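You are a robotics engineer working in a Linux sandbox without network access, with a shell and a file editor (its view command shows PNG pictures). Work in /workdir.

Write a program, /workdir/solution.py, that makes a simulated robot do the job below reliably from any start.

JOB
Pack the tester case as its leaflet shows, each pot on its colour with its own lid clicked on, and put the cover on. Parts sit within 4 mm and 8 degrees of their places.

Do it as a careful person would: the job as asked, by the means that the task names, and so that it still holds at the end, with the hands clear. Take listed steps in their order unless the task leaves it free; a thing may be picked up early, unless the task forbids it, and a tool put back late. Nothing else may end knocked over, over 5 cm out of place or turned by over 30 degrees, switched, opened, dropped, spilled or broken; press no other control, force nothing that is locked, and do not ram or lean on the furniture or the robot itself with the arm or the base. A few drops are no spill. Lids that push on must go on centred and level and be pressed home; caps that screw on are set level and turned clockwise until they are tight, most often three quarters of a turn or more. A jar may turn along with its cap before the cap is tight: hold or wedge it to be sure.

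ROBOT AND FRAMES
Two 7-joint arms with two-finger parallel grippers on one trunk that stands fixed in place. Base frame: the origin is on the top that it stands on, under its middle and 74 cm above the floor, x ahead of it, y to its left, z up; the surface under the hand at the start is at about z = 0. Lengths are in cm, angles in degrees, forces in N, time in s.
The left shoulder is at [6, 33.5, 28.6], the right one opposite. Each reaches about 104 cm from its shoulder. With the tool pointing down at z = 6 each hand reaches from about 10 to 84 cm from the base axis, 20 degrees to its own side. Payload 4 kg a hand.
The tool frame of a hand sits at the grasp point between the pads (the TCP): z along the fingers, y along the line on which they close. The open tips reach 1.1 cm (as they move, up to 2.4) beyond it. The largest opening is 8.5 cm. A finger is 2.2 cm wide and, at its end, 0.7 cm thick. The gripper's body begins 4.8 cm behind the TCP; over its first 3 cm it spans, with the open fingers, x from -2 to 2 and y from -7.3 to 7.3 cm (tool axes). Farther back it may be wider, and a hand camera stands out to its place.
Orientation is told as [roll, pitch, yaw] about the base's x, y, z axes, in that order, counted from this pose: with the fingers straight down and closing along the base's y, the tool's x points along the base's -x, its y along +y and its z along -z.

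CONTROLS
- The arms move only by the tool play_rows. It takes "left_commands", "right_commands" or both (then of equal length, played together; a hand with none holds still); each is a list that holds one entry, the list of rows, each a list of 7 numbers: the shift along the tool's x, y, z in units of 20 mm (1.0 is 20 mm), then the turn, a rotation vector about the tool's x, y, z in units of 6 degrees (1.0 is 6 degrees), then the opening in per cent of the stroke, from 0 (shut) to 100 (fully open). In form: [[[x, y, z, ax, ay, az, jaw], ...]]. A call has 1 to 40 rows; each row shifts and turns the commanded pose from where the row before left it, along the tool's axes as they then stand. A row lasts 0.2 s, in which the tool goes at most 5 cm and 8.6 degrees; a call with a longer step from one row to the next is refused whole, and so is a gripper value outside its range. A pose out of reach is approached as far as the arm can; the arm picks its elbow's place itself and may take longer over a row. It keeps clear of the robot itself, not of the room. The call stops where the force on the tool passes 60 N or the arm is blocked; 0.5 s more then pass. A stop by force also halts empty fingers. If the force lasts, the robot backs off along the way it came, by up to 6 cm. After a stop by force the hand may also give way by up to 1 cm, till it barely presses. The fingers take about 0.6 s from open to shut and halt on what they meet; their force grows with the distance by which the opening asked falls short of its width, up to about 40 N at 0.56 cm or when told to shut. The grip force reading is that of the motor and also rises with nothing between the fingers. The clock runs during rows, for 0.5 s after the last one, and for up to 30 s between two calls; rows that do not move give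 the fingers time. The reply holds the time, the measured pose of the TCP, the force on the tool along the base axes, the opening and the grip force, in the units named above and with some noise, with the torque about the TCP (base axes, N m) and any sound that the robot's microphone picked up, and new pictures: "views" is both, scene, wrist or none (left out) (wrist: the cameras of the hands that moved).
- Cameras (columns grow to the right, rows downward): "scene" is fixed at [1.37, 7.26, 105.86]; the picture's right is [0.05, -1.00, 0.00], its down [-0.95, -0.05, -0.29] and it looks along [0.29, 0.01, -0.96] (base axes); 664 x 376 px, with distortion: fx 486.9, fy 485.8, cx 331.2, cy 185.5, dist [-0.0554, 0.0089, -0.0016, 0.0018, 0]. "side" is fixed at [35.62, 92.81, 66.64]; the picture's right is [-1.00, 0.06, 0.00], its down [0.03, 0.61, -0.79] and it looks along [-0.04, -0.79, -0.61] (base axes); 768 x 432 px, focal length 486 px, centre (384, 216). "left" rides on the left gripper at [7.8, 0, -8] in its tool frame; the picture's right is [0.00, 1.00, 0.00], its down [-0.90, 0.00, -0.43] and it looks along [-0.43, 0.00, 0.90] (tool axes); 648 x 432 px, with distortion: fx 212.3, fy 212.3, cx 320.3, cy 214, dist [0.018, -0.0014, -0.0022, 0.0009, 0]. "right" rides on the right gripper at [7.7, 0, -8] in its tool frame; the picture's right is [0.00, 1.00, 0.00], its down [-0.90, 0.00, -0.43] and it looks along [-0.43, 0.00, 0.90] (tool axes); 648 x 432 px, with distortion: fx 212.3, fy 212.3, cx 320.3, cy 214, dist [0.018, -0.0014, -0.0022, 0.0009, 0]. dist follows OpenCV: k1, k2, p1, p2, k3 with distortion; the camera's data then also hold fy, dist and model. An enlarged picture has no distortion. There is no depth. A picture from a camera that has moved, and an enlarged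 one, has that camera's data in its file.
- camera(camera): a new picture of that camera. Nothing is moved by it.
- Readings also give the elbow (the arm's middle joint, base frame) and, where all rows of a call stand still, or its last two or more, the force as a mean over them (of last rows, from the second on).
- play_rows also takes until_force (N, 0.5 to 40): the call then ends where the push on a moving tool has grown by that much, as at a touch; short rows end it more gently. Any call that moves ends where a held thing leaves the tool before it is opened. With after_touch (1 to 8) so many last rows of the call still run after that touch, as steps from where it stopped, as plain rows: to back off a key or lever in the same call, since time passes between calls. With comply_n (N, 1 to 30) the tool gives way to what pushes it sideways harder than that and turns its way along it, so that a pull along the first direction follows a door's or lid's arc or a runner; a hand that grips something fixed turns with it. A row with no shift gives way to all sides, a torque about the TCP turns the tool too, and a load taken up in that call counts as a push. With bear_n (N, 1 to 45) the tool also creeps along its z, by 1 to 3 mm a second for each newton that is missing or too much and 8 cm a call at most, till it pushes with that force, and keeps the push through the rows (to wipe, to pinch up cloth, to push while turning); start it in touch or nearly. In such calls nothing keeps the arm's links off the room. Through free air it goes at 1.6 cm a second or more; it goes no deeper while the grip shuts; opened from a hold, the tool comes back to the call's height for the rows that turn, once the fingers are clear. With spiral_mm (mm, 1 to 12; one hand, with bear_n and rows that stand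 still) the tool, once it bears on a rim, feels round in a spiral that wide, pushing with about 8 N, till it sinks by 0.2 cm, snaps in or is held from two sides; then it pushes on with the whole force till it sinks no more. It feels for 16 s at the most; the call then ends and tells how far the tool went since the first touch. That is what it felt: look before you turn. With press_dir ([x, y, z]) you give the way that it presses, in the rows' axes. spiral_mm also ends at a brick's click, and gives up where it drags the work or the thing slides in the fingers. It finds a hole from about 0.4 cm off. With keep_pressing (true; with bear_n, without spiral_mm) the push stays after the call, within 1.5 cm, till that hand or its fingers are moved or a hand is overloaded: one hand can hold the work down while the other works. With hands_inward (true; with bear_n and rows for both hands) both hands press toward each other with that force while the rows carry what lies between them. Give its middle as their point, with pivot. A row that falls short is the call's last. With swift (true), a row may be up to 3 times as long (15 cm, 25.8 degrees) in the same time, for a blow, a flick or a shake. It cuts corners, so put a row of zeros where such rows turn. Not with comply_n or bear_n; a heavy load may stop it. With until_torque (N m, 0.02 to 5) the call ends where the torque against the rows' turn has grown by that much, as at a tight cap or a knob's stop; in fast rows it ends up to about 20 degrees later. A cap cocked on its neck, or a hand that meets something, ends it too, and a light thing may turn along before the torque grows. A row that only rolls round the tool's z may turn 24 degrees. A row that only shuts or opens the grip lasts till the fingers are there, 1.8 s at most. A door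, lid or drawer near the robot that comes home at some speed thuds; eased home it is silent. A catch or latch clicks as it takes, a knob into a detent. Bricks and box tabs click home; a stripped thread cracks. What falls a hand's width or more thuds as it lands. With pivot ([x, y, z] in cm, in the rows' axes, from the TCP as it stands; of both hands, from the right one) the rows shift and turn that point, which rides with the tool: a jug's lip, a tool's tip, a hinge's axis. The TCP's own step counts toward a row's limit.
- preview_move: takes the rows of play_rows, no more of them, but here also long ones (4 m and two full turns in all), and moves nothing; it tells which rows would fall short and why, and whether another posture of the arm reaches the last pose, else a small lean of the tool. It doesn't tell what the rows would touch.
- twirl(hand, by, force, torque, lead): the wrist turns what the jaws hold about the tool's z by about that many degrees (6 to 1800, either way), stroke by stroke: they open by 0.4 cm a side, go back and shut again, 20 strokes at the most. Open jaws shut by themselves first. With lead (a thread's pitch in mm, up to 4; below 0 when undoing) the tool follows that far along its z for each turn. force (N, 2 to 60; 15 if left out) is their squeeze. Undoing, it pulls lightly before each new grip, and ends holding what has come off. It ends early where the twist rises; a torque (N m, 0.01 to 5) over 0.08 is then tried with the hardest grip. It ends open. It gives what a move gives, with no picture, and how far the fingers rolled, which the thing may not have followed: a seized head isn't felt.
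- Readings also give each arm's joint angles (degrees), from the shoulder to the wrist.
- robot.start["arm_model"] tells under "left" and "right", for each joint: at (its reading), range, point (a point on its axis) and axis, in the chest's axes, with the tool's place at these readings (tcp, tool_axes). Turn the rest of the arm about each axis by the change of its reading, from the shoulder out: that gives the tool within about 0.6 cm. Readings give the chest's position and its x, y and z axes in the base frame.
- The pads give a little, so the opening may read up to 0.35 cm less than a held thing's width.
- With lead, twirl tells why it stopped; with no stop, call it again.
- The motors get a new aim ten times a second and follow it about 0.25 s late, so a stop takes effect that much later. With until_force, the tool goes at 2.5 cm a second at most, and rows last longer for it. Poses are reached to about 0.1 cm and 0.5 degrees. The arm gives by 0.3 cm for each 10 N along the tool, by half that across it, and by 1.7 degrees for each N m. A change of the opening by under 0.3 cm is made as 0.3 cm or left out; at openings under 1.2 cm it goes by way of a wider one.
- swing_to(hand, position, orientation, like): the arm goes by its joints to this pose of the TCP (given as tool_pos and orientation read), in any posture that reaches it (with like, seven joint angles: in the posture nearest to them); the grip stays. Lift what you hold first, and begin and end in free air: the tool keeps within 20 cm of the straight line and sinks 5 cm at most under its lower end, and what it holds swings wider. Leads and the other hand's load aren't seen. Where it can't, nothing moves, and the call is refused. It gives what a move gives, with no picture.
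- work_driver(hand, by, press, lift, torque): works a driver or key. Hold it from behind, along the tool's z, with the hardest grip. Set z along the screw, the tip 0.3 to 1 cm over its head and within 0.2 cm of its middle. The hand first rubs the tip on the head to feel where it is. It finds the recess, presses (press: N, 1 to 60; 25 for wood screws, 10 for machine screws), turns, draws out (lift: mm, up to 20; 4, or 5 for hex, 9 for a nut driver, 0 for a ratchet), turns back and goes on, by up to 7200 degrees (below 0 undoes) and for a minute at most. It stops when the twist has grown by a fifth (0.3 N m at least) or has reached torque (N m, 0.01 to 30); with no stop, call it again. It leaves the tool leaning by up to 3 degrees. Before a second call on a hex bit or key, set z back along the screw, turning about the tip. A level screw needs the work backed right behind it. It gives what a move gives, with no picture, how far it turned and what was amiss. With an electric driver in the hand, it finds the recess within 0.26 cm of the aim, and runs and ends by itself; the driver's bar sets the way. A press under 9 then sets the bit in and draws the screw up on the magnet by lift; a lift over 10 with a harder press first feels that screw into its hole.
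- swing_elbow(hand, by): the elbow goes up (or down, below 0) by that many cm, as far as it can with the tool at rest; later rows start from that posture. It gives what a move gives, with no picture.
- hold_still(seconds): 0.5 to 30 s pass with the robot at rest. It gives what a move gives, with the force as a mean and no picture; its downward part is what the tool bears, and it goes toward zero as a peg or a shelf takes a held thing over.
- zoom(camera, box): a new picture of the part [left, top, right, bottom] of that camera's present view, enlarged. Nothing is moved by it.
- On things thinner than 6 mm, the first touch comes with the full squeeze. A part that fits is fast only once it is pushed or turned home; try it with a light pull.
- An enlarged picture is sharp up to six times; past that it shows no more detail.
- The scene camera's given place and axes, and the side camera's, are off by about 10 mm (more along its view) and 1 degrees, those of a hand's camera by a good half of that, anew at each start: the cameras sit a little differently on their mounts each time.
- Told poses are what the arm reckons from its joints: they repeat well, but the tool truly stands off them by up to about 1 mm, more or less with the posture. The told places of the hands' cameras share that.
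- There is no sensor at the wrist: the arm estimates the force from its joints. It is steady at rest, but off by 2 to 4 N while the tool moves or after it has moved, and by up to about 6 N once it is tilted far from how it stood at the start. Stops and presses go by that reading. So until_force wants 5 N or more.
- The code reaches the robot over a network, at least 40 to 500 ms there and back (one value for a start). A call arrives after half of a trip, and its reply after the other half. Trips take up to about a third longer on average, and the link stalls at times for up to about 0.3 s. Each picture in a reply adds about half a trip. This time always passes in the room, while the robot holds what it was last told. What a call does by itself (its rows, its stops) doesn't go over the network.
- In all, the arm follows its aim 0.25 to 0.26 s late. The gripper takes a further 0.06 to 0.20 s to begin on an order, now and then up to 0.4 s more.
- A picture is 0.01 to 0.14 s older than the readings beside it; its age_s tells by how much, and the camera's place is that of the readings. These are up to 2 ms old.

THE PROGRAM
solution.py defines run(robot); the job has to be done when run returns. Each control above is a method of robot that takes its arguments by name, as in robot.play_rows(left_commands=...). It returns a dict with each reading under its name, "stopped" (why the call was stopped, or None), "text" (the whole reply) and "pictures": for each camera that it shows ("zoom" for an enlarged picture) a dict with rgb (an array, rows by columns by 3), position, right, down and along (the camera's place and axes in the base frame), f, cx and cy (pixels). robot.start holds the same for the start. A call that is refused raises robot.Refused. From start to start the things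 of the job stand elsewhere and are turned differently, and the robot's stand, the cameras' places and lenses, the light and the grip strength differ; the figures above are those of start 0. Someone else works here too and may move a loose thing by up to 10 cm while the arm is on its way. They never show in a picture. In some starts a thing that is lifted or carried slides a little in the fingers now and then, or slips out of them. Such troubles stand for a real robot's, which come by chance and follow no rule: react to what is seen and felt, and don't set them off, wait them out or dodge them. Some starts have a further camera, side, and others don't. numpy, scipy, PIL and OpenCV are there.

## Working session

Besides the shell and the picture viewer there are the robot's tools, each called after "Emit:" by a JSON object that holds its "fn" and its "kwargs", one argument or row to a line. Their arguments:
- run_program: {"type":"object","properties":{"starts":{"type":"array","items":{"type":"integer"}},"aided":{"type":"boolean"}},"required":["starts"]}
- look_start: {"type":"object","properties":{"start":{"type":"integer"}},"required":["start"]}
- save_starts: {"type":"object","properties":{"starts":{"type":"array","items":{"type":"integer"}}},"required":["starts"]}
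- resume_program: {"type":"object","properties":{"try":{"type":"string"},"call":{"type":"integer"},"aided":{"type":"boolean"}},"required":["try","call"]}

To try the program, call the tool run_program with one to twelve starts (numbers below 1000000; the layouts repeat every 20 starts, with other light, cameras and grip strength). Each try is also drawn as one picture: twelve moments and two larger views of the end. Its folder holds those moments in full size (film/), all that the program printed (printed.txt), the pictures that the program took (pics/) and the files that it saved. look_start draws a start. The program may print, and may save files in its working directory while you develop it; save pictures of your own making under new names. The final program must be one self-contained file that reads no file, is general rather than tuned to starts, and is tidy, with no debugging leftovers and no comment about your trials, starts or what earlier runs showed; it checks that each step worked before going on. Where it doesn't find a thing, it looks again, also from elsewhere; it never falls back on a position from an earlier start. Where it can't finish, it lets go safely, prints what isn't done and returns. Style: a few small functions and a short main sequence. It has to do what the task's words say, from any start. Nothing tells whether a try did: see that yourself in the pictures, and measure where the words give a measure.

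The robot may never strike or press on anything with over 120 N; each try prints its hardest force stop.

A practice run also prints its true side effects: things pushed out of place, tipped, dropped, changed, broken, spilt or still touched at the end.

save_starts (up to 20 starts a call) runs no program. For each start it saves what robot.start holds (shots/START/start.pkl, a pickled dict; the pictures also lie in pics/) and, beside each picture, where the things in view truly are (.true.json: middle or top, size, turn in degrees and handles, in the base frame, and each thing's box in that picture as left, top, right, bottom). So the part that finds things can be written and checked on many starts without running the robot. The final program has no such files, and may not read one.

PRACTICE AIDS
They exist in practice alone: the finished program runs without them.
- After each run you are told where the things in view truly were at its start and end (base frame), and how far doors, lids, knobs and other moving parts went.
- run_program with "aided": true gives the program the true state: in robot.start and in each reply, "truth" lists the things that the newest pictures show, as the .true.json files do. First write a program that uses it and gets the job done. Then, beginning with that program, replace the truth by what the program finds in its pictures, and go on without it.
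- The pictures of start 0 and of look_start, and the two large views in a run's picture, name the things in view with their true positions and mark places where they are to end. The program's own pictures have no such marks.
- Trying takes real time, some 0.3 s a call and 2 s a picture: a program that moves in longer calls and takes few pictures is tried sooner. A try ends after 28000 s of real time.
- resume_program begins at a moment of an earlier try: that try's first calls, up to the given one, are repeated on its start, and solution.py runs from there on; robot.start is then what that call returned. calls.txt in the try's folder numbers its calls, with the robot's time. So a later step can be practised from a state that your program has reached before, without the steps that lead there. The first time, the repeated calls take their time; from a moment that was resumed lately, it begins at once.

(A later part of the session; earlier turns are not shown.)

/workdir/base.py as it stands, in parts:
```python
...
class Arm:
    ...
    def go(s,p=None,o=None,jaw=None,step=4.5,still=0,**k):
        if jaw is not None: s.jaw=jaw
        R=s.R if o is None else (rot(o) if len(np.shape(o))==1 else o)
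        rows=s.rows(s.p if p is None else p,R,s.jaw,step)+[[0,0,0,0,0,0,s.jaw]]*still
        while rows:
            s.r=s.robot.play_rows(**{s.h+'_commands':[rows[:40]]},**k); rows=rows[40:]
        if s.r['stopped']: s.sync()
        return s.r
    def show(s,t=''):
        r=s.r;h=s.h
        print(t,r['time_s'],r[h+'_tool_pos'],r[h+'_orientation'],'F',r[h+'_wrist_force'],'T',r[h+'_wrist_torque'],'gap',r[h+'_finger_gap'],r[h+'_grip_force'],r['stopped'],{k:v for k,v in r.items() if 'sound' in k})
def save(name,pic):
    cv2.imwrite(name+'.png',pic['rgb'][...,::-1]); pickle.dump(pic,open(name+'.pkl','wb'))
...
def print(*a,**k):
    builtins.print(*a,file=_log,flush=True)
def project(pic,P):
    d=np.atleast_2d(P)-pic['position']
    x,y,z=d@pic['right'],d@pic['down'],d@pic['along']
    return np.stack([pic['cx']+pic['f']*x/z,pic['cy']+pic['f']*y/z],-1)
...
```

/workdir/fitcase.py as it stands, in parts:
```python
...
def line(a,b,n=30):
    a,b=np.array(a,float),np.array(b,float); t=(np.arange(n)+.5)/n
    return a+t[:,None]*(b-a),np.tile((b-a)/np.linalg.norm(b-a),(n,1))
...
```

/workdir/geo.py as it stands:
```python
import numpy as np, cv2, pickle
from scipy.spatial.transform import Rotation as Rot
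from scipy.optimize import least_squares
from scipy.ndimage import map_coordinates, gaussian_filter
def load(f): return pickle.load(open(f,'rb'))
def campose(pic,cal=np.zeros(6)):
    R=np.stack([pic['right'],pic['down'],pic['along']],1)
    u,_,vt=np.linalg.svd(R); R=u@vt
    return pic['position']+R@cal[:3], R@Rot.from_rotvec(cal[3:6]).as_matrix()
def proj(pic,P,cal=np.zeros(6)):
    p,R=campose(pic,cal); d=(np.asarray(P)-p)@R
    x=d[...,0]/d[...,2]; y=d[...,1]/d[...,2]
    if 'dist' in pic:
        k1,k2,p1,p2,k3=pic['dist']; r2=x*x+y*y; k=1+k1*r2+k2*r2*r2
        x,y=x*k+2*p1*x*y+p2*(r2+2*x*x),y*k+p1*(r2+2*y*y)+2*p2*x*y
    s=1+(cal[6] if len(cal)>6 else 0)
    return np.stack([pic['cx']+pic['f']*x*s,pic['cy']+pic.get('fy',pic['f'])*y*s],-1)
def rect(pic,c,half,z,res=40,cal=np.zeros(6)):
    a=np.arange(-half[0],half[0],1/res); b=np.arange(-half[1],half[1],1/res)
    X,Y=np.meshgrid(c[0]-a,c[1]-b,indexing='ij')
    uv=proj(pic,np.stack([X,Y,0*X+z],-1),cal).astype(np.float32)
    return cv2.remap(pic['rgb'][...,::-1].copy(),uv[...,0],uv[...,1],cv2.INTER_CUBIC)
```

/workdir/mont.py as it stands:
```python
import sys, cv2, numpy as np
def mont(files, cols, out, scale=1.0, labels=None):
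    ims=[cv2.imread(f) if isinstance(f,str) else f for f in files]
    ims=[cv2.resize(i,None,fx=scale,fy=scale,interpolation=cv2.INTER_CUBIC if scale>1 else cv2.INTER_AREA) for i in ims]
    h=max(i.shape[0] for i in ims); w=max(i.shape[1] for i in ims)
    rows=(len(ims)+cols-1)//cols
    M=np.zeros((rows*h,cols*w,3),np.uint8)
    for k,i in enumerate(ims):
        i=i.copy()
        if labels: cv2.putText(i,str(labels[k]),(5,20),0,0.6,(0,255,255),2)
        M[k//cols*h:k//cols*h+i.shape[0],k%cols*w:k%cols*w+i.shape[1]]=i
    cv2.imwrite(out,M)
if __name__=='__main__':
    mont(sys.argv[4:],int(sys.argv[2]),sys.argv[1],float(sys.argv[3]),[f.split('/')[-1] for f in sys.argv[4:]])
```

View /workdir/tmp/m.png

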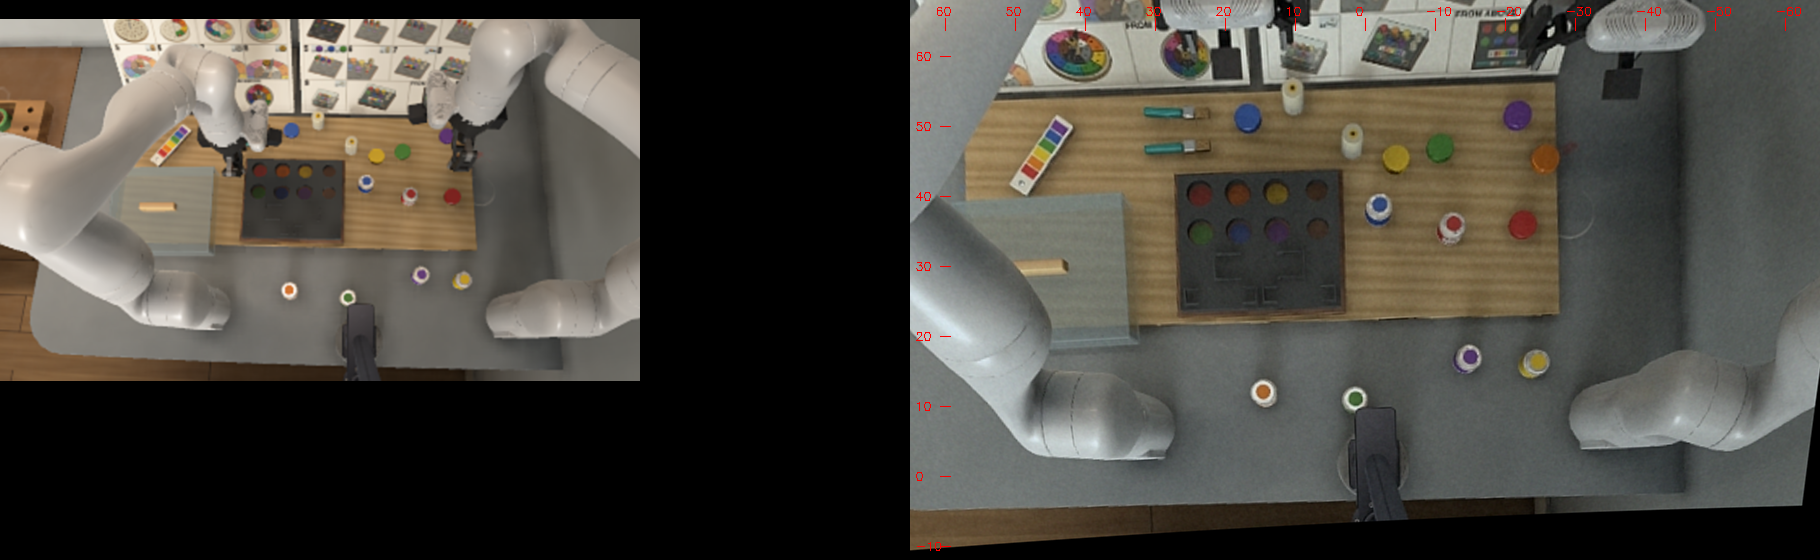

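```bash
cd /workdir
cat > kin.py <<'E'
import numpy as np, pickle
from scipy.spatial.transform import Rotation as Rot
DOWN=np.diag([-1.,1,-1])
def rot(o): return Rot.from_euler('xyz',o,degrees=True).as_matrix()@DOWN
S=pickle.load(open('shots/0/start.pkl','rb'))
def fk(h,q):
    m=S['arm_model'][h]; R=np.eye(3); t=np.array(S['chest position'],float); P=[];A=[]
    for a,p,q0,qi in zip(np.array(m['axis']),np.array(m['point']),m['at'],q):
        P.append(R@p+t); A.append(R@a)
        Q=Rot.from_rotvec(a*np.radians(qi-q0)).as_matrix()
        t=t+R@(p-Q@p); R=R@Q
    return R@m['tcp']+t,R@np.array(m['tool_axes']).T,np.array(P),np.array(A)
def track(h,q,p1,R1,n=30,W=np.ones(7),null=None):
    q=np.array(q,float); p0,R0,_,_=fk(h,q); rv=Rot.from_matrix(R0.T@R1).as_rotvec()
    for i in range(1,n+1):
        p=p0+(p1-p0)*i/n; R=R0@Rot.from_rotvec(rv*i/n).as_matrix()
        for _ in range(2):
            pc,Rc,P,A=fk(h,q); J=np.vstack([np.cross(A,pc-P).T/100,A.T])
            e=np.r_[(p-pc)/100,Rot.from_matrix(R@Rc.T).as_rotvec()]
            Ji=(J*W).T@np.linalg.inv((J*W)@J.T+1e-6*np.eye(6))
            dq=Ji@e
            if null: dq+=(np.eye(7)-Ji@J)@null(np.radians(q))
            q+=np.degrees(dq)
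    return q
if __name__=='__main__':
    np.set_printoptions(precision=1,suppress=True)
    Q=[S['left_joint angles'],[5.1,51.5,-28.4,69.3,5.4,94.6,149.0],[0.0,17.4,-23.8,113.2,-2.7,55.5,118.4],[-35.2,16.7,-11.6,133.2,-37.0,52.2,142.5],[24.3,6.6,-13.0,123.1,1.9,50.6,6.4],[4.9,-13.2,-66.8,137.5,17.8,41.2,-84.6],[-3.2,16.7,-39.3,110.5,2.5,62.1,-56.5],[-1.8,25.5,-64.2,109.3,29.0,71.2,15.6],[-55.0,40.7,-97.8,99.0,21.0,82.5,74.8]]
    for a,b in zip(Q,Q[1:]):
        p,R,P,_=fk('left',b); q=track('left',a,p,R)
        print(np.array(b),q-b,fk('left',q)[2][3]-P[3])
    a=S['right_joint angles']
    for b in ([-17.8,1.3,-33.3,107.1,0.8,71.8,74.0],[7.0,17.2,-44.1,100.2,32.3,57.3,116.2]):
        p,R,P,_=fk('right',b); q=track('right',a,p,R); print(np.array(b),q-b,fk('right',q)[2][3]-P[3])
E
python3 kin.py; grep -A12 'time_s: 28.1' runs/006_start0/log.txt | grep right_[je]; grep -A8 "time_s: 29.3" runs/006_start0/log.txt | tail -2
```

```text
[  5.1  51.5 -28.4  69.3   5.4  94.6 149. ] [ 0.3 -0.2  0.8  0.  -0.5 -0.   0.4] [-0.1 -0.2  0.1]
[  0.   17.4 -23.8 113.2  -2.7  55.5 118.4] [ 0.6 -0.1  0.8  0.  -0.3  0.   0.3] [-0.1 -0.1  0. ]
[-35.2  16.7 -11.6 133.2 -37.   52.2 142.5] [-1.7  0.2 -2.  -0.1  0.5 -0.4 -0.7] [-0.1  0.3 -0. ]
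[ 24.3   6.6 -13.  123.1   1.9  50.6   6.4] [-14.7   1.2 -16.3  -0.4   3.    0.1  -3.4] [ 0.9  1.1 -0.1]
[  4.9 -13.2 -66.8 137.5  17.8  41.2 -84.6] [ 28.1   7.4  18.9   0.2  11.3   4.7 -16.6] [6.5 1.4 1. ]
[ -3.2  16.7 -39.3 110.5   2.5  62.1 -56.5] [-1.2  0.3 -1.6 -0.   0.6  0.  -0.7] [ 0.2  0.3 -0.1]
[ -1.8  25.5 -64.2 109.3  29.   71.2  15.6] [ 0.1 -0.1  0.2  0.  -0.1 -0.1  0.1] [-0. -0.  0.]
[-55.   40.7 -97.8  99.   21.   82.5  74.8] [-0.1 -0.2  0.2 -0.  -0.2 -0.1  0.3] [-0.1 -0.1  0.1]
[-17.8   1.3 -33.3 107.1   0.8  71.8  74. ] [-1.   0.  -1.1 -0.   0.  -0.  -0. ] [ 0. -0. -0.]
[  7.   17.2 -44.1 100.2  32.3  57.3 116.2] [-0.   0.  -0.1 -0.   0.   0.  -0. ] [ 0. -0. -0.]
left_joint angles: [-22.6, 3.2, -9.2, 114.7, 0.5, 62.2, 73.3]
left_elbow: [7.79, 34.4, 70.61]
```

```bash
cd /workdir; python3 -c "
from kin import *
np.set_printoptions(precision=1,suppress=True)
q=track('right',S['right_joint angles'],np.array([35,-15,30]),rot([0,0,-90]))
q=track('right',q,np.array([34.8,-5.66,23.26]),rot([0.5,35.9,-89.1])); p,R,P,A=fk('right',q); print(q,P,A[3])
for i in range(20):
    s=pickle.load(open(f'shots/{i}/start.pkl','rb')); print(i,s['right_elbow'],s['right_joint angles'],s['left_elbow'])
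"
python3 -c "
from mont import *
from geo import *
ims=[]
for i in (0,1,2,8,11,15,16,18):
    s=load(f'shots/{i}/start.pkl')
    im=rect(s['pictures']['scene'],[28,-5],[35,65],0,4.5)
    for k in range(-60,70,10):
        cv2.putText(im,str(k),(int((60-k)*4.5)-10,15),0,.4,(0,0,255)); cv2.line(im,(int((60-k)*4.5),18),(int((60-k)*4.5),30),(0,0,255))
    ims.append(im)
mont(ims[:6],3,'tmp/m.png')
"
```

```text
[-18.2  14.6 -42.5 122.4 -38.8  38.9  97.7] [[  6.  -33.   15.7]
 [  5.9 -33.5  28.6]
 [ 10.7 -35.8  48.9]
 [ 15.5 -36.8  69.4]
 [ 28.2 -28.   55.5]
 [ 34.8 -23.8  48.3]
 [ 34.8 -14.   34.8]] [-0.4  0.9  0.2]
0 [15.4, -36.69, 69.4] [-17.4, 14.5, -46.9, 93.9, 10.8, 76.2, 148.9] [18.73, 32.71, 68.71]
1 [18.4, -22.9, 67.49] [42.4, 21.5, 66.0, 83.2, -19.6, 87.8, -157.2] [21.89, 34.59, 67.51]
2 [28.3, -25.3, 63.4] [20.9, 33.4, 53.0, 80.6, -26.6, 79.0, -147.5] [14.5, 29.3, 69.59]
3 [26.29, -23.73, 64.3] [26.7, 31.3, 59.8, 82.6, -27.1, 81.4, -146.6] [23.8, 26.19, 66.12]
4 [13.69, -35.78, 69.88] [-15.6, 11.7, -39.0, 101.3, 7.8, 69.7, 154.7] [17.79, 35.11, 68.88]
5 [24.3, -7.59, 56.69] [-127.6, -47.1, -77.3, 98.8, -45.8, 93.1, -127.2] [19.1, 34.1, 68.61]
6 [25.41, -22.51, 64.4] [30.4, 30.8, 54.0, 80.4, -24.8, 81.0, -156.6] [21.7, 32.7, 67.58]
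7 [16.51, -36.71, 69.2] [-15.7, 15.9, -46.3, 95.1, 11.8, 74.2, 147.5] [21.89, 31.3, 67.48]
8 [17.6, -39.4, 68.51] [-25.8, 18.9, -42.0, 93.4, 13.1, 72.7, 161.4] [33.49, 28.5, 60.09]
9 [18.59, -35.89, 68.61] [-9.9, 18.5, -44.9, 91.1, 13.3, 75.9, 143.2] [18.19, 34.4, 68.81]
10 [22.61, -25.4, 66.5] [27.2, 24.9, 53.1, 94.6, -21.0, 71.2, -149.7] [14.6, 29.29, 69.6]
11 [14.4, -5.6, 59.39] [-108.9, -42.2, -66.3, 99.4, -38.5, 98.3, -136.9] [23.49, 24.61, 65.88]
12 [16.9, -36.11, 69.11] [-12.0, 16.2, -46.5, 84.5, 11.9, 84.2, 145.4] [19.8, 33.61, 68.31]
13 [12.01, -35.9, 70.1] [-19.4, 9.6, -43.4, 90.2, 6.7, 82.7, 155.6] [20.11, 33.8, 68.2]
14 [16.4, -29.28, 69.19] [23.9, 14.4, 55.8, 87.4, -11.9, 84.4, -147.9] [24.09, 25.89, 65.92]
15 [22.9, -33.21, 67.11] [1.6, 23.0, 38.6, 92.0, -14.9, 70.3, -139.9] [22.6, 13.19, 61.8]
16 [24.8, -7.12, 55.9] [-127.7, -48.6, -76.5, 98.6, -47.0, 94.2, -126.8] [29.01, 25.61, 63.01]
17 [21.7, -19.31, 65.2] [43.7, 28.8, 71.3, 88.6, -27.4, 82.3, -150.8] [18.5, 33.7, 68.79]
18 [16.3, -33.0, 69.4] [3.7, 13.6, 38.3, 95.1, -8.7, 74.2, -143.8] [32.39, 13.67, 55.0]
19 [26.39, -17.29, 61.88] [39.7, 36.9, 68.5, 82.7, -34.3, 83.2, -151.3] [22.0, 31.08, 67.39]
```

View /workdir/tmp/m.png

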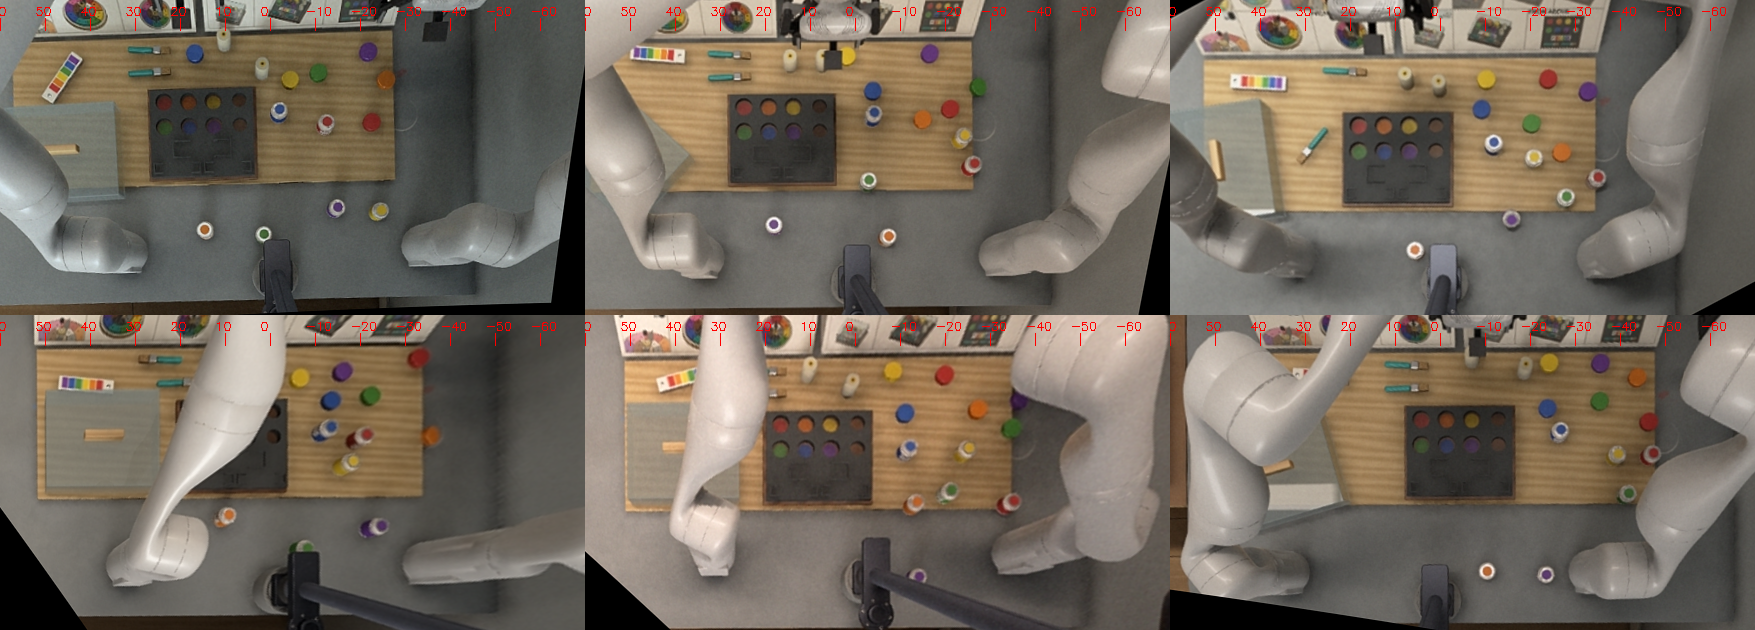

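```bash
cd /workdir
cat base.py > solution.py; cat >> solution.py <<'E'
import time
def sideshot(robot,A,name,half=7,off=0):
    pic=robot.start['pictures']['side']; P=A.p+A.R[:,2]*off; u,v=project(pic,P)[0]; h=half*pic['f']/np.linalg.norm(P-pic['position'])
    save(name,robot.zoom(camera='side',box=[int(max(0,u-1.78*h)),int(max(0,v-h)),int(u+1.78*h),int(v+h)])['pictures']['zoom'])
    pickle.dump((A.p,A.R),open(name+'_pose.pkl','wb'))
def run(robot):
    L=Arm(robot,'left');R=Arm(robot,'right')
    al=robot.start['pictures']['side']['along']
    z=np.array([1.,0,0]); z-=al*(z@al); z/=np.linalg.norm(z); y=al; x=np.cross(y,z)
    Q=np.stack([x,y,z],1)
    if Q[2,0]<0: Q=Q@np.diag([-1,-1,1])
    L.go([45,35,30],[0,0,90]); L.go([52,45,30],[0,0,170]);L.go([52,45,30],Q,jaw=50,still=1); L.show('x'); sideshot(robot,L,'a',13,-11)
    L.go(None,Q@Rot.from_euler('z',90,degrees=True).as_matrix(),still=1); L.show('y'); sideshot(robot,L,'b',13,-11)
    L.go([40,30,30],[0,0,170],jaw=100)
    r=L.go([28,22,25],[0,-35,215],still=1,views='wrist'); save('p1',r['pictures']['left']); L.show('p1')
    r=L.go([30,0,25],[0,-35,180],still=1,views='wrist'); save('p2',r['pictures']['left']); L.show('p2')
    r=L.go([35,20,15],[0,0,180],still=1); q=r['left_joint angles']; print(r['time_s'],q,r['left_elbow'])
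    for d in (25,-25):
        like=[q[0]+d,q[1],q[2]+d*1.2,*q[3:]]
        r=robot.swing_to(hand='left',position=[35,20,15],orientation=[0,0,180],like=like); print(like,r['time_s'],r['left_joint angles'],r['left_elbow'],r['left_tool_pos'])
    for by in (10,-2,10,-2):
        r=robot.swing_elbow(hand='left',by=by); print(by,r['time_s'],r['left_joint angles'],r['left_elbow'],r['left_tool_pos'])
E
```

```text
(no output)
```

Emit:
{"fn": "run_program", "kwargs": {
  "starts": [0]
}}

```text
start 0: the program ran to its end; ended at 53 s after 16 calls; force stops 0; side effects: none; picture: runs/007_start0/film.png
truly, at the start (base frame, cm): red tester middle [32.7, -11.7, 2.9], turned -72.0 degrees; orange tester middle [10.4, 15.1, 2.0], turned -40.0 degrees; yellow tester middle [13.6, -23.1, 2.0], turned -15.0 degrees; green tester middle [9.1, 2.3, 2.0], turned 30.0 degrees; blue tester middle [35.6, -1.6, 2.9], turned 72.0 degrees; purple tester middle [14.5, -13.7, 2.0], turned -28.0 degrees; mini roller middle [51.5, 10.0, 3.4], turned 137.0 degrees; mini brush middle [45.7, 26.8, 1.5], turned -88.0 degrees; mini roller middle [45.0, 1.9, 3.4], turned -4.0 degrees; mini brush middle [50.7, 26.8, 1.5], turned -93.0 degrees; swatch book middle [45.0, 46.1, 1.6], turned -36.0 degrees; case cover middle [27.5, 45.0, 5.0], turned 92.0 degrees; red lid middle [33.3, -22.0, 1.5], turned -25.0 degrees; orange lid middle [42.5, -25.4, 1.5], turned -161.0 degrees; yellow lid middle [43.1, -4.3, 1.5], turned -92.0 degrees; green lid middle [44.5, -10.6, 1.5], turned 51.0 degrees
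truly, at the end (base frame, cm): red tester middle [32.7, -11.7, 2.9], turned -72.0 degrees; orange tester middle [10.4, 15.1, 2.0], turned -40.0 degrees; yellow tester middle [13.6, -23.1, 2.0], turned -15.0 degrees; green tester middle [9.1, 2.3, 2.0], turned 30.0 degrees; blue tester middle [35.6, -1.6, 2.9], turned 72.0 degrees; purple tester middle [14.5, -13.7, 2.0], turned -28.0 degrees; mini roller middle [51.5, 10.0, 3.4], turned 137.0 degrees; mini brush middle [45.7, 26.8, 1.5], turned -88.0 degrees; mini roller middle [45.0, 1.9, 3.4], turned -4.0 degrees; mini brush middle [50.7, 26.8, 1.5], turned -93.0 degrees; swatch book middle [45.0, 46.1, 1.6], turned -36.0 degrees; case cover middle [27.5, 45.0, 5.0], turned 92.0 degrees; red lid middle [33.3, -22.0, 1.5], turned -25.0 degrees; orange lid middle [42.5, -25.4, 1.5], turned -161.0 degrees; yellow lid middle [43.1, -4.3, 1.5], turned -92.0 degrees; green lid middle [44.5, -10.6, 1.5], turned 51.0 degrees
```

```bash
cd /workdir; d=$(ls -d runs/*|tail -1); cat $d/log.txt | cut -c1-250; python3 -c "
from mont import *
from geo import *
d='$d/'
def plane(n,ax,res=22):
    pic=load(d+n+'.pkl'); p,R=load(d+n+'_pose.pkl')
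    Z,X=np.meshgrid(np.arange(-34,6,1/res),np.arange(12,-12,-1/res))
    uv=proj(pic,p+Z[...,None]*R[:,2]+X[...,None]*R[:,ax]).astype(np.float32)
    im=cv2.remap(pic['rgb'][...,::-1].copy(),uv[...,0],uv[...,1],cv2.INTER_CUBIC)
    im=(255*(im/255)**.6).astype(np.uint8)
    for k in range(0,40,2):
        cv2.putText(im,str(k-34),(k*res-6,im.shape[0]-12),0,.4,(0,0,255)); cv2.line(im,(k*res,im.shape[0]-8),(k*res,im.shape[0]),(0,0,255))
        cv2.putText(im,str(12-k),(10,k*res+4),0,.4,(0,0,255)); cv2.line(im,(0,k*res),(8,k*res),(0,0,255))
    return im
mont([plane('a',0),plane('b',1),cv2.imread(d+'p1.png'),cv2.imread(d+'p2.png')],2,'tmp/m.png')
"
```

```text
x 11.7 [52.04, 45.07, 30.07] [-57.0, 51.7, 119.0] F [0.2, -2.3, 1.0] T [0.12, 0.14, 0.24] gap 4.22 0.0 None {}
y 16.2 [52.13, 45.1, 30.08] [-66.5, -31.0, 79.3] F [-0.1, -1.3, 2.4] T [0.08, 0.18, 0.22] gap 4.22 0.1 None {}
p1 23.0 [45.1, 53.76, 23.65] [-47.7, -4.0, 154.7] F [-1.7, -3.4, 2.3] T [0.07, -0.14, -0.08] gap 8.48 0.1 None {}
p2 26.0 [39.25, 52.31, 15.41] [-55.8, -14.8, 146.7] F [-1.7, -3.8, 3.7] T [-0.03, 0.01, -0.08] gap 8.48 0.2 None {}
28.8 [-156.0, -54.1, -86.5, 120.4, -113.4, 64.9, 172.9] [37.0, 18.0, 52.7]
[-131.0, -54.1, -56.5, 120.4, -113.4, 64.9, 172.9] 36.2 [-22.1, 27.0, -61.3, 121.9, -148.2, -48.8, 121.7] [22.88, 40.8, 66.31] [35.01, 20.02, 15.0]
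[-181.0, -54.1, -116.5, 120.4, -113.4, 64.9, 172.9] 44.4 [-102.7, -55.6, -79.5, 121.9, -55.6, 80.0, 45.1] [12.7, -1.49, 51.8] [34.98, 20.02, 14.97]
10 46.4 [-103.7, -36.3, -98.8, 121.8, -42.7, 59.7, 27.9] [10.8, 8.01, 62.1] [35.01, 20.0, 15.0]
-2 47.9 [-102.6, -40.5, -94.0, 121.8, -46.2, 63.8, 32.2] [10.91, 5.61, 60.2] [35.0, 20.01, 14.98]
10 50.8 [-130.5, -17.5, -143.5, 122.5, -14.8, 44.1, -3.3] [13.19, 22.01, 68.61] [35.0, 20.0, 14.99]
-2 52.9 [-113.8, -23.8, -120.2, 122.1, -27.7, 48.7, 10.6] [11.69, 16.41, 66.8] [35.0, 20.01, 14.98]
```

View /workdir/tmp/m.png

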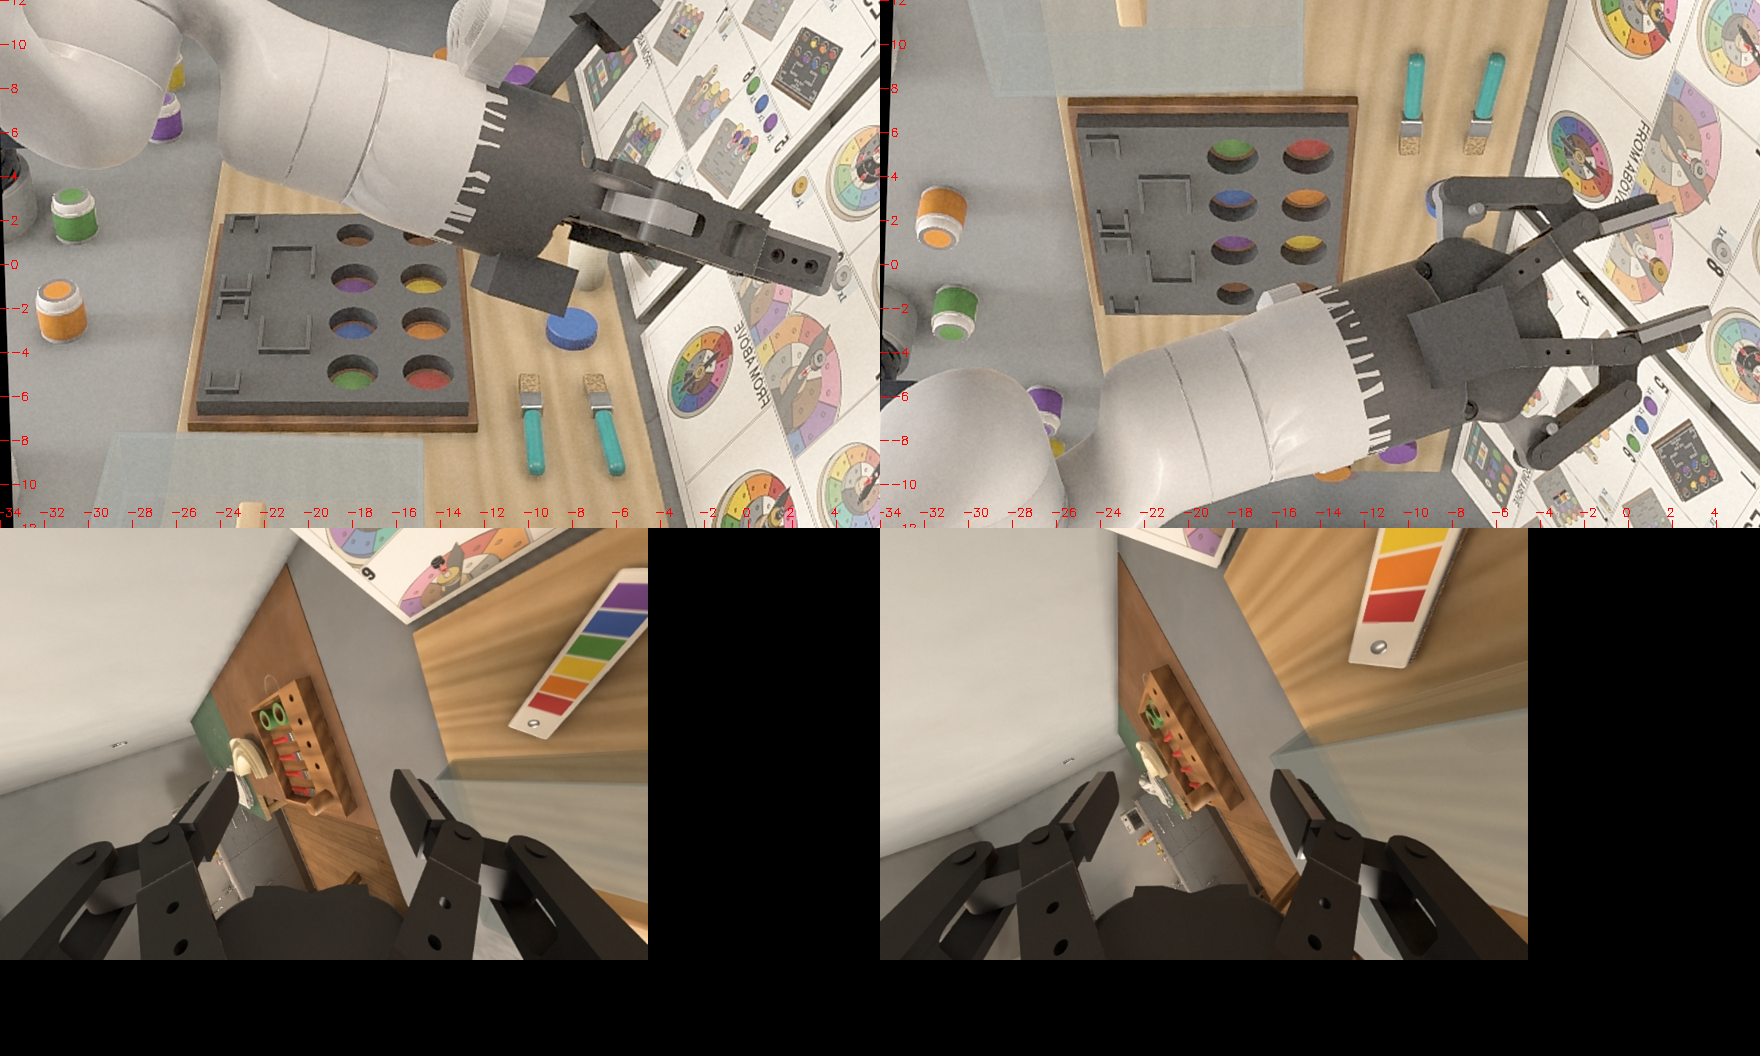

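```bash
cd /workdir
cat > col.py <<'E'
from geo import *
import json
rows={}
for i in range(20):
    s=load(f'shots/{i}/start.pkl')
    for c in ('left','right'):
        p=s['pictures'][c]; T=json.load(open(f'shots/{i}/pics/000_{c}.true.json'))['things']
        def at(u,v,r=2):
            u,v=int(u),int(v)
            if not(r<u<648-r and r<v<235): return None
            return np.median(p['rgb'][v-r:v+r+1,u-r:u+r+1].reshape(-1,3),0)
        for t in T:
            if 'box' in t and ('lid' in t['name'] or 'roller' in t['name']):
                b=t['box']; x=at((b[0]+b[2])/2,(b[1]+b[3])/2,2 if 'lid' in t['name'] else 5)
                if x is not None: rows.setdefault(t['name'],[]).append(x)
        hsv=cv2.cvtColor(cv2.blur(p['rgb'][:200],(5,5)),cv2.COLOR_RGB2HSV_FULL).reshape(-1,3).astype(float); px=cv2.blur(p['rgb'][:200],(5,5)).reshape(-1,3)
        k=(hsv[:,1]>80)&(hsv[:,0]>14)&(hsv[:,0]<35)&(hsv[:,2]>90); rows.setdefault('wood',[]).append(np.median(px[k],0))
        k=(hsv[:,1]<60)&(hsv[:,2]>70); rows.setdefault('grey',[]).append(np.median(px[k],0))
for n,v in rows.items():
    v=np.array(v,np.float32); h=cv2.cvtColor(v[None]/255,cv2.COLOR_RGB2HSV)[0]
    h[:,0]=(h[:,0]+40)%360-40
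    print(n,len(v),'hue',np.percentile(h[:,0],[0,10,50,90,100]).round(),'sat',np.percentile(h[:,1],[0,10,50,90,100]).round(2),'val',np.percentile(h[:,2],[0,50,100]).round(2))
print(np.array(rows['grey']).astype(int).tolist())
from mont import *
mont([cv2.imread(f'shots/{i}/pics/000_{c}.png')[:250] for i,c in [(1,'left'),(2,'right'),(4,'right'),(5,'left'),(8,'right'),(9,'left'),(10,'left'),(13,'right'),(14,'left'),(15,'right'),(17,'left'),(19,'right')]],3,'tmp/m.png',.95)
E
python3 col.py
```

```text
mini roller 73 hue [34. 36. 39. 43. 47.] sat [0.18 0.24 0.32 0.4  0.54] val [0.29 0.61 0.93]
red lid 39 hue [1. 2. 3. 6. 6.] sat [0.39 0.47 0.74 0.79 0.83] val [0.37 0.59 0.86]
orange lid 38 hue [22. 24. 26. 27. 29.] sat [0.6  0.68 0.84 0.88 0.91] val [0.49 0.7  0.85]
yellow lid 40 hue [41. 44. 46. 48. 50.] sat [0.66 0.73 0.79 0.83 0.84] val [0.56 0.82 1.  ]
green lid 39 hue [ 90.  94.  98. 103. 106.] sat [0.3  0.35 0.58 0.63 0.68] val [0.27 0.47 0.66]
wood 40 hue [31. 33. 34. 36. 38.] sat [0.39 0.4  0.45 0.49 0.54] val [0.43 0.6  0.82]
grey 40 hue [26. 36. 44. 68. 75.] sat [0.04 0.06 0.11 0.17 0.22] val [0.31 0.42 0.6 ]
[[120, 119, 107], [115, 112, 105], [130, 126, 118], [104, 98, 86], [121, 115, 106], [104, 98, 89], [136, 127, 110], [103, 101, 95], [134, 131, 118], [85, 85, 76], [126, 121, 110], [96, 93, 87], [137, 132, 114], [83, 81, 74], [129, 130, 116], [100, 100, 94], [138, 121, 108], [89, 88, 83], [121, 122, 114], [92, 89, 82], [125, 124, 116], [78, 78, 75], [136, 127, 111], [102, 100, 96], [142, 135, 119], [78, 75, 68], [153, 145, 125], [101, 102, 96], [101, 102, 98], [98, 91, 84], [104, 103, 99], [109, 110, 104], [140, 133, 123], [99, 99, 93], [133, 132, 122], [92, 88, 82], [124, 115, 103], [90, 88, 84], [116, 118, 106], [93, 93, 86]]
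```

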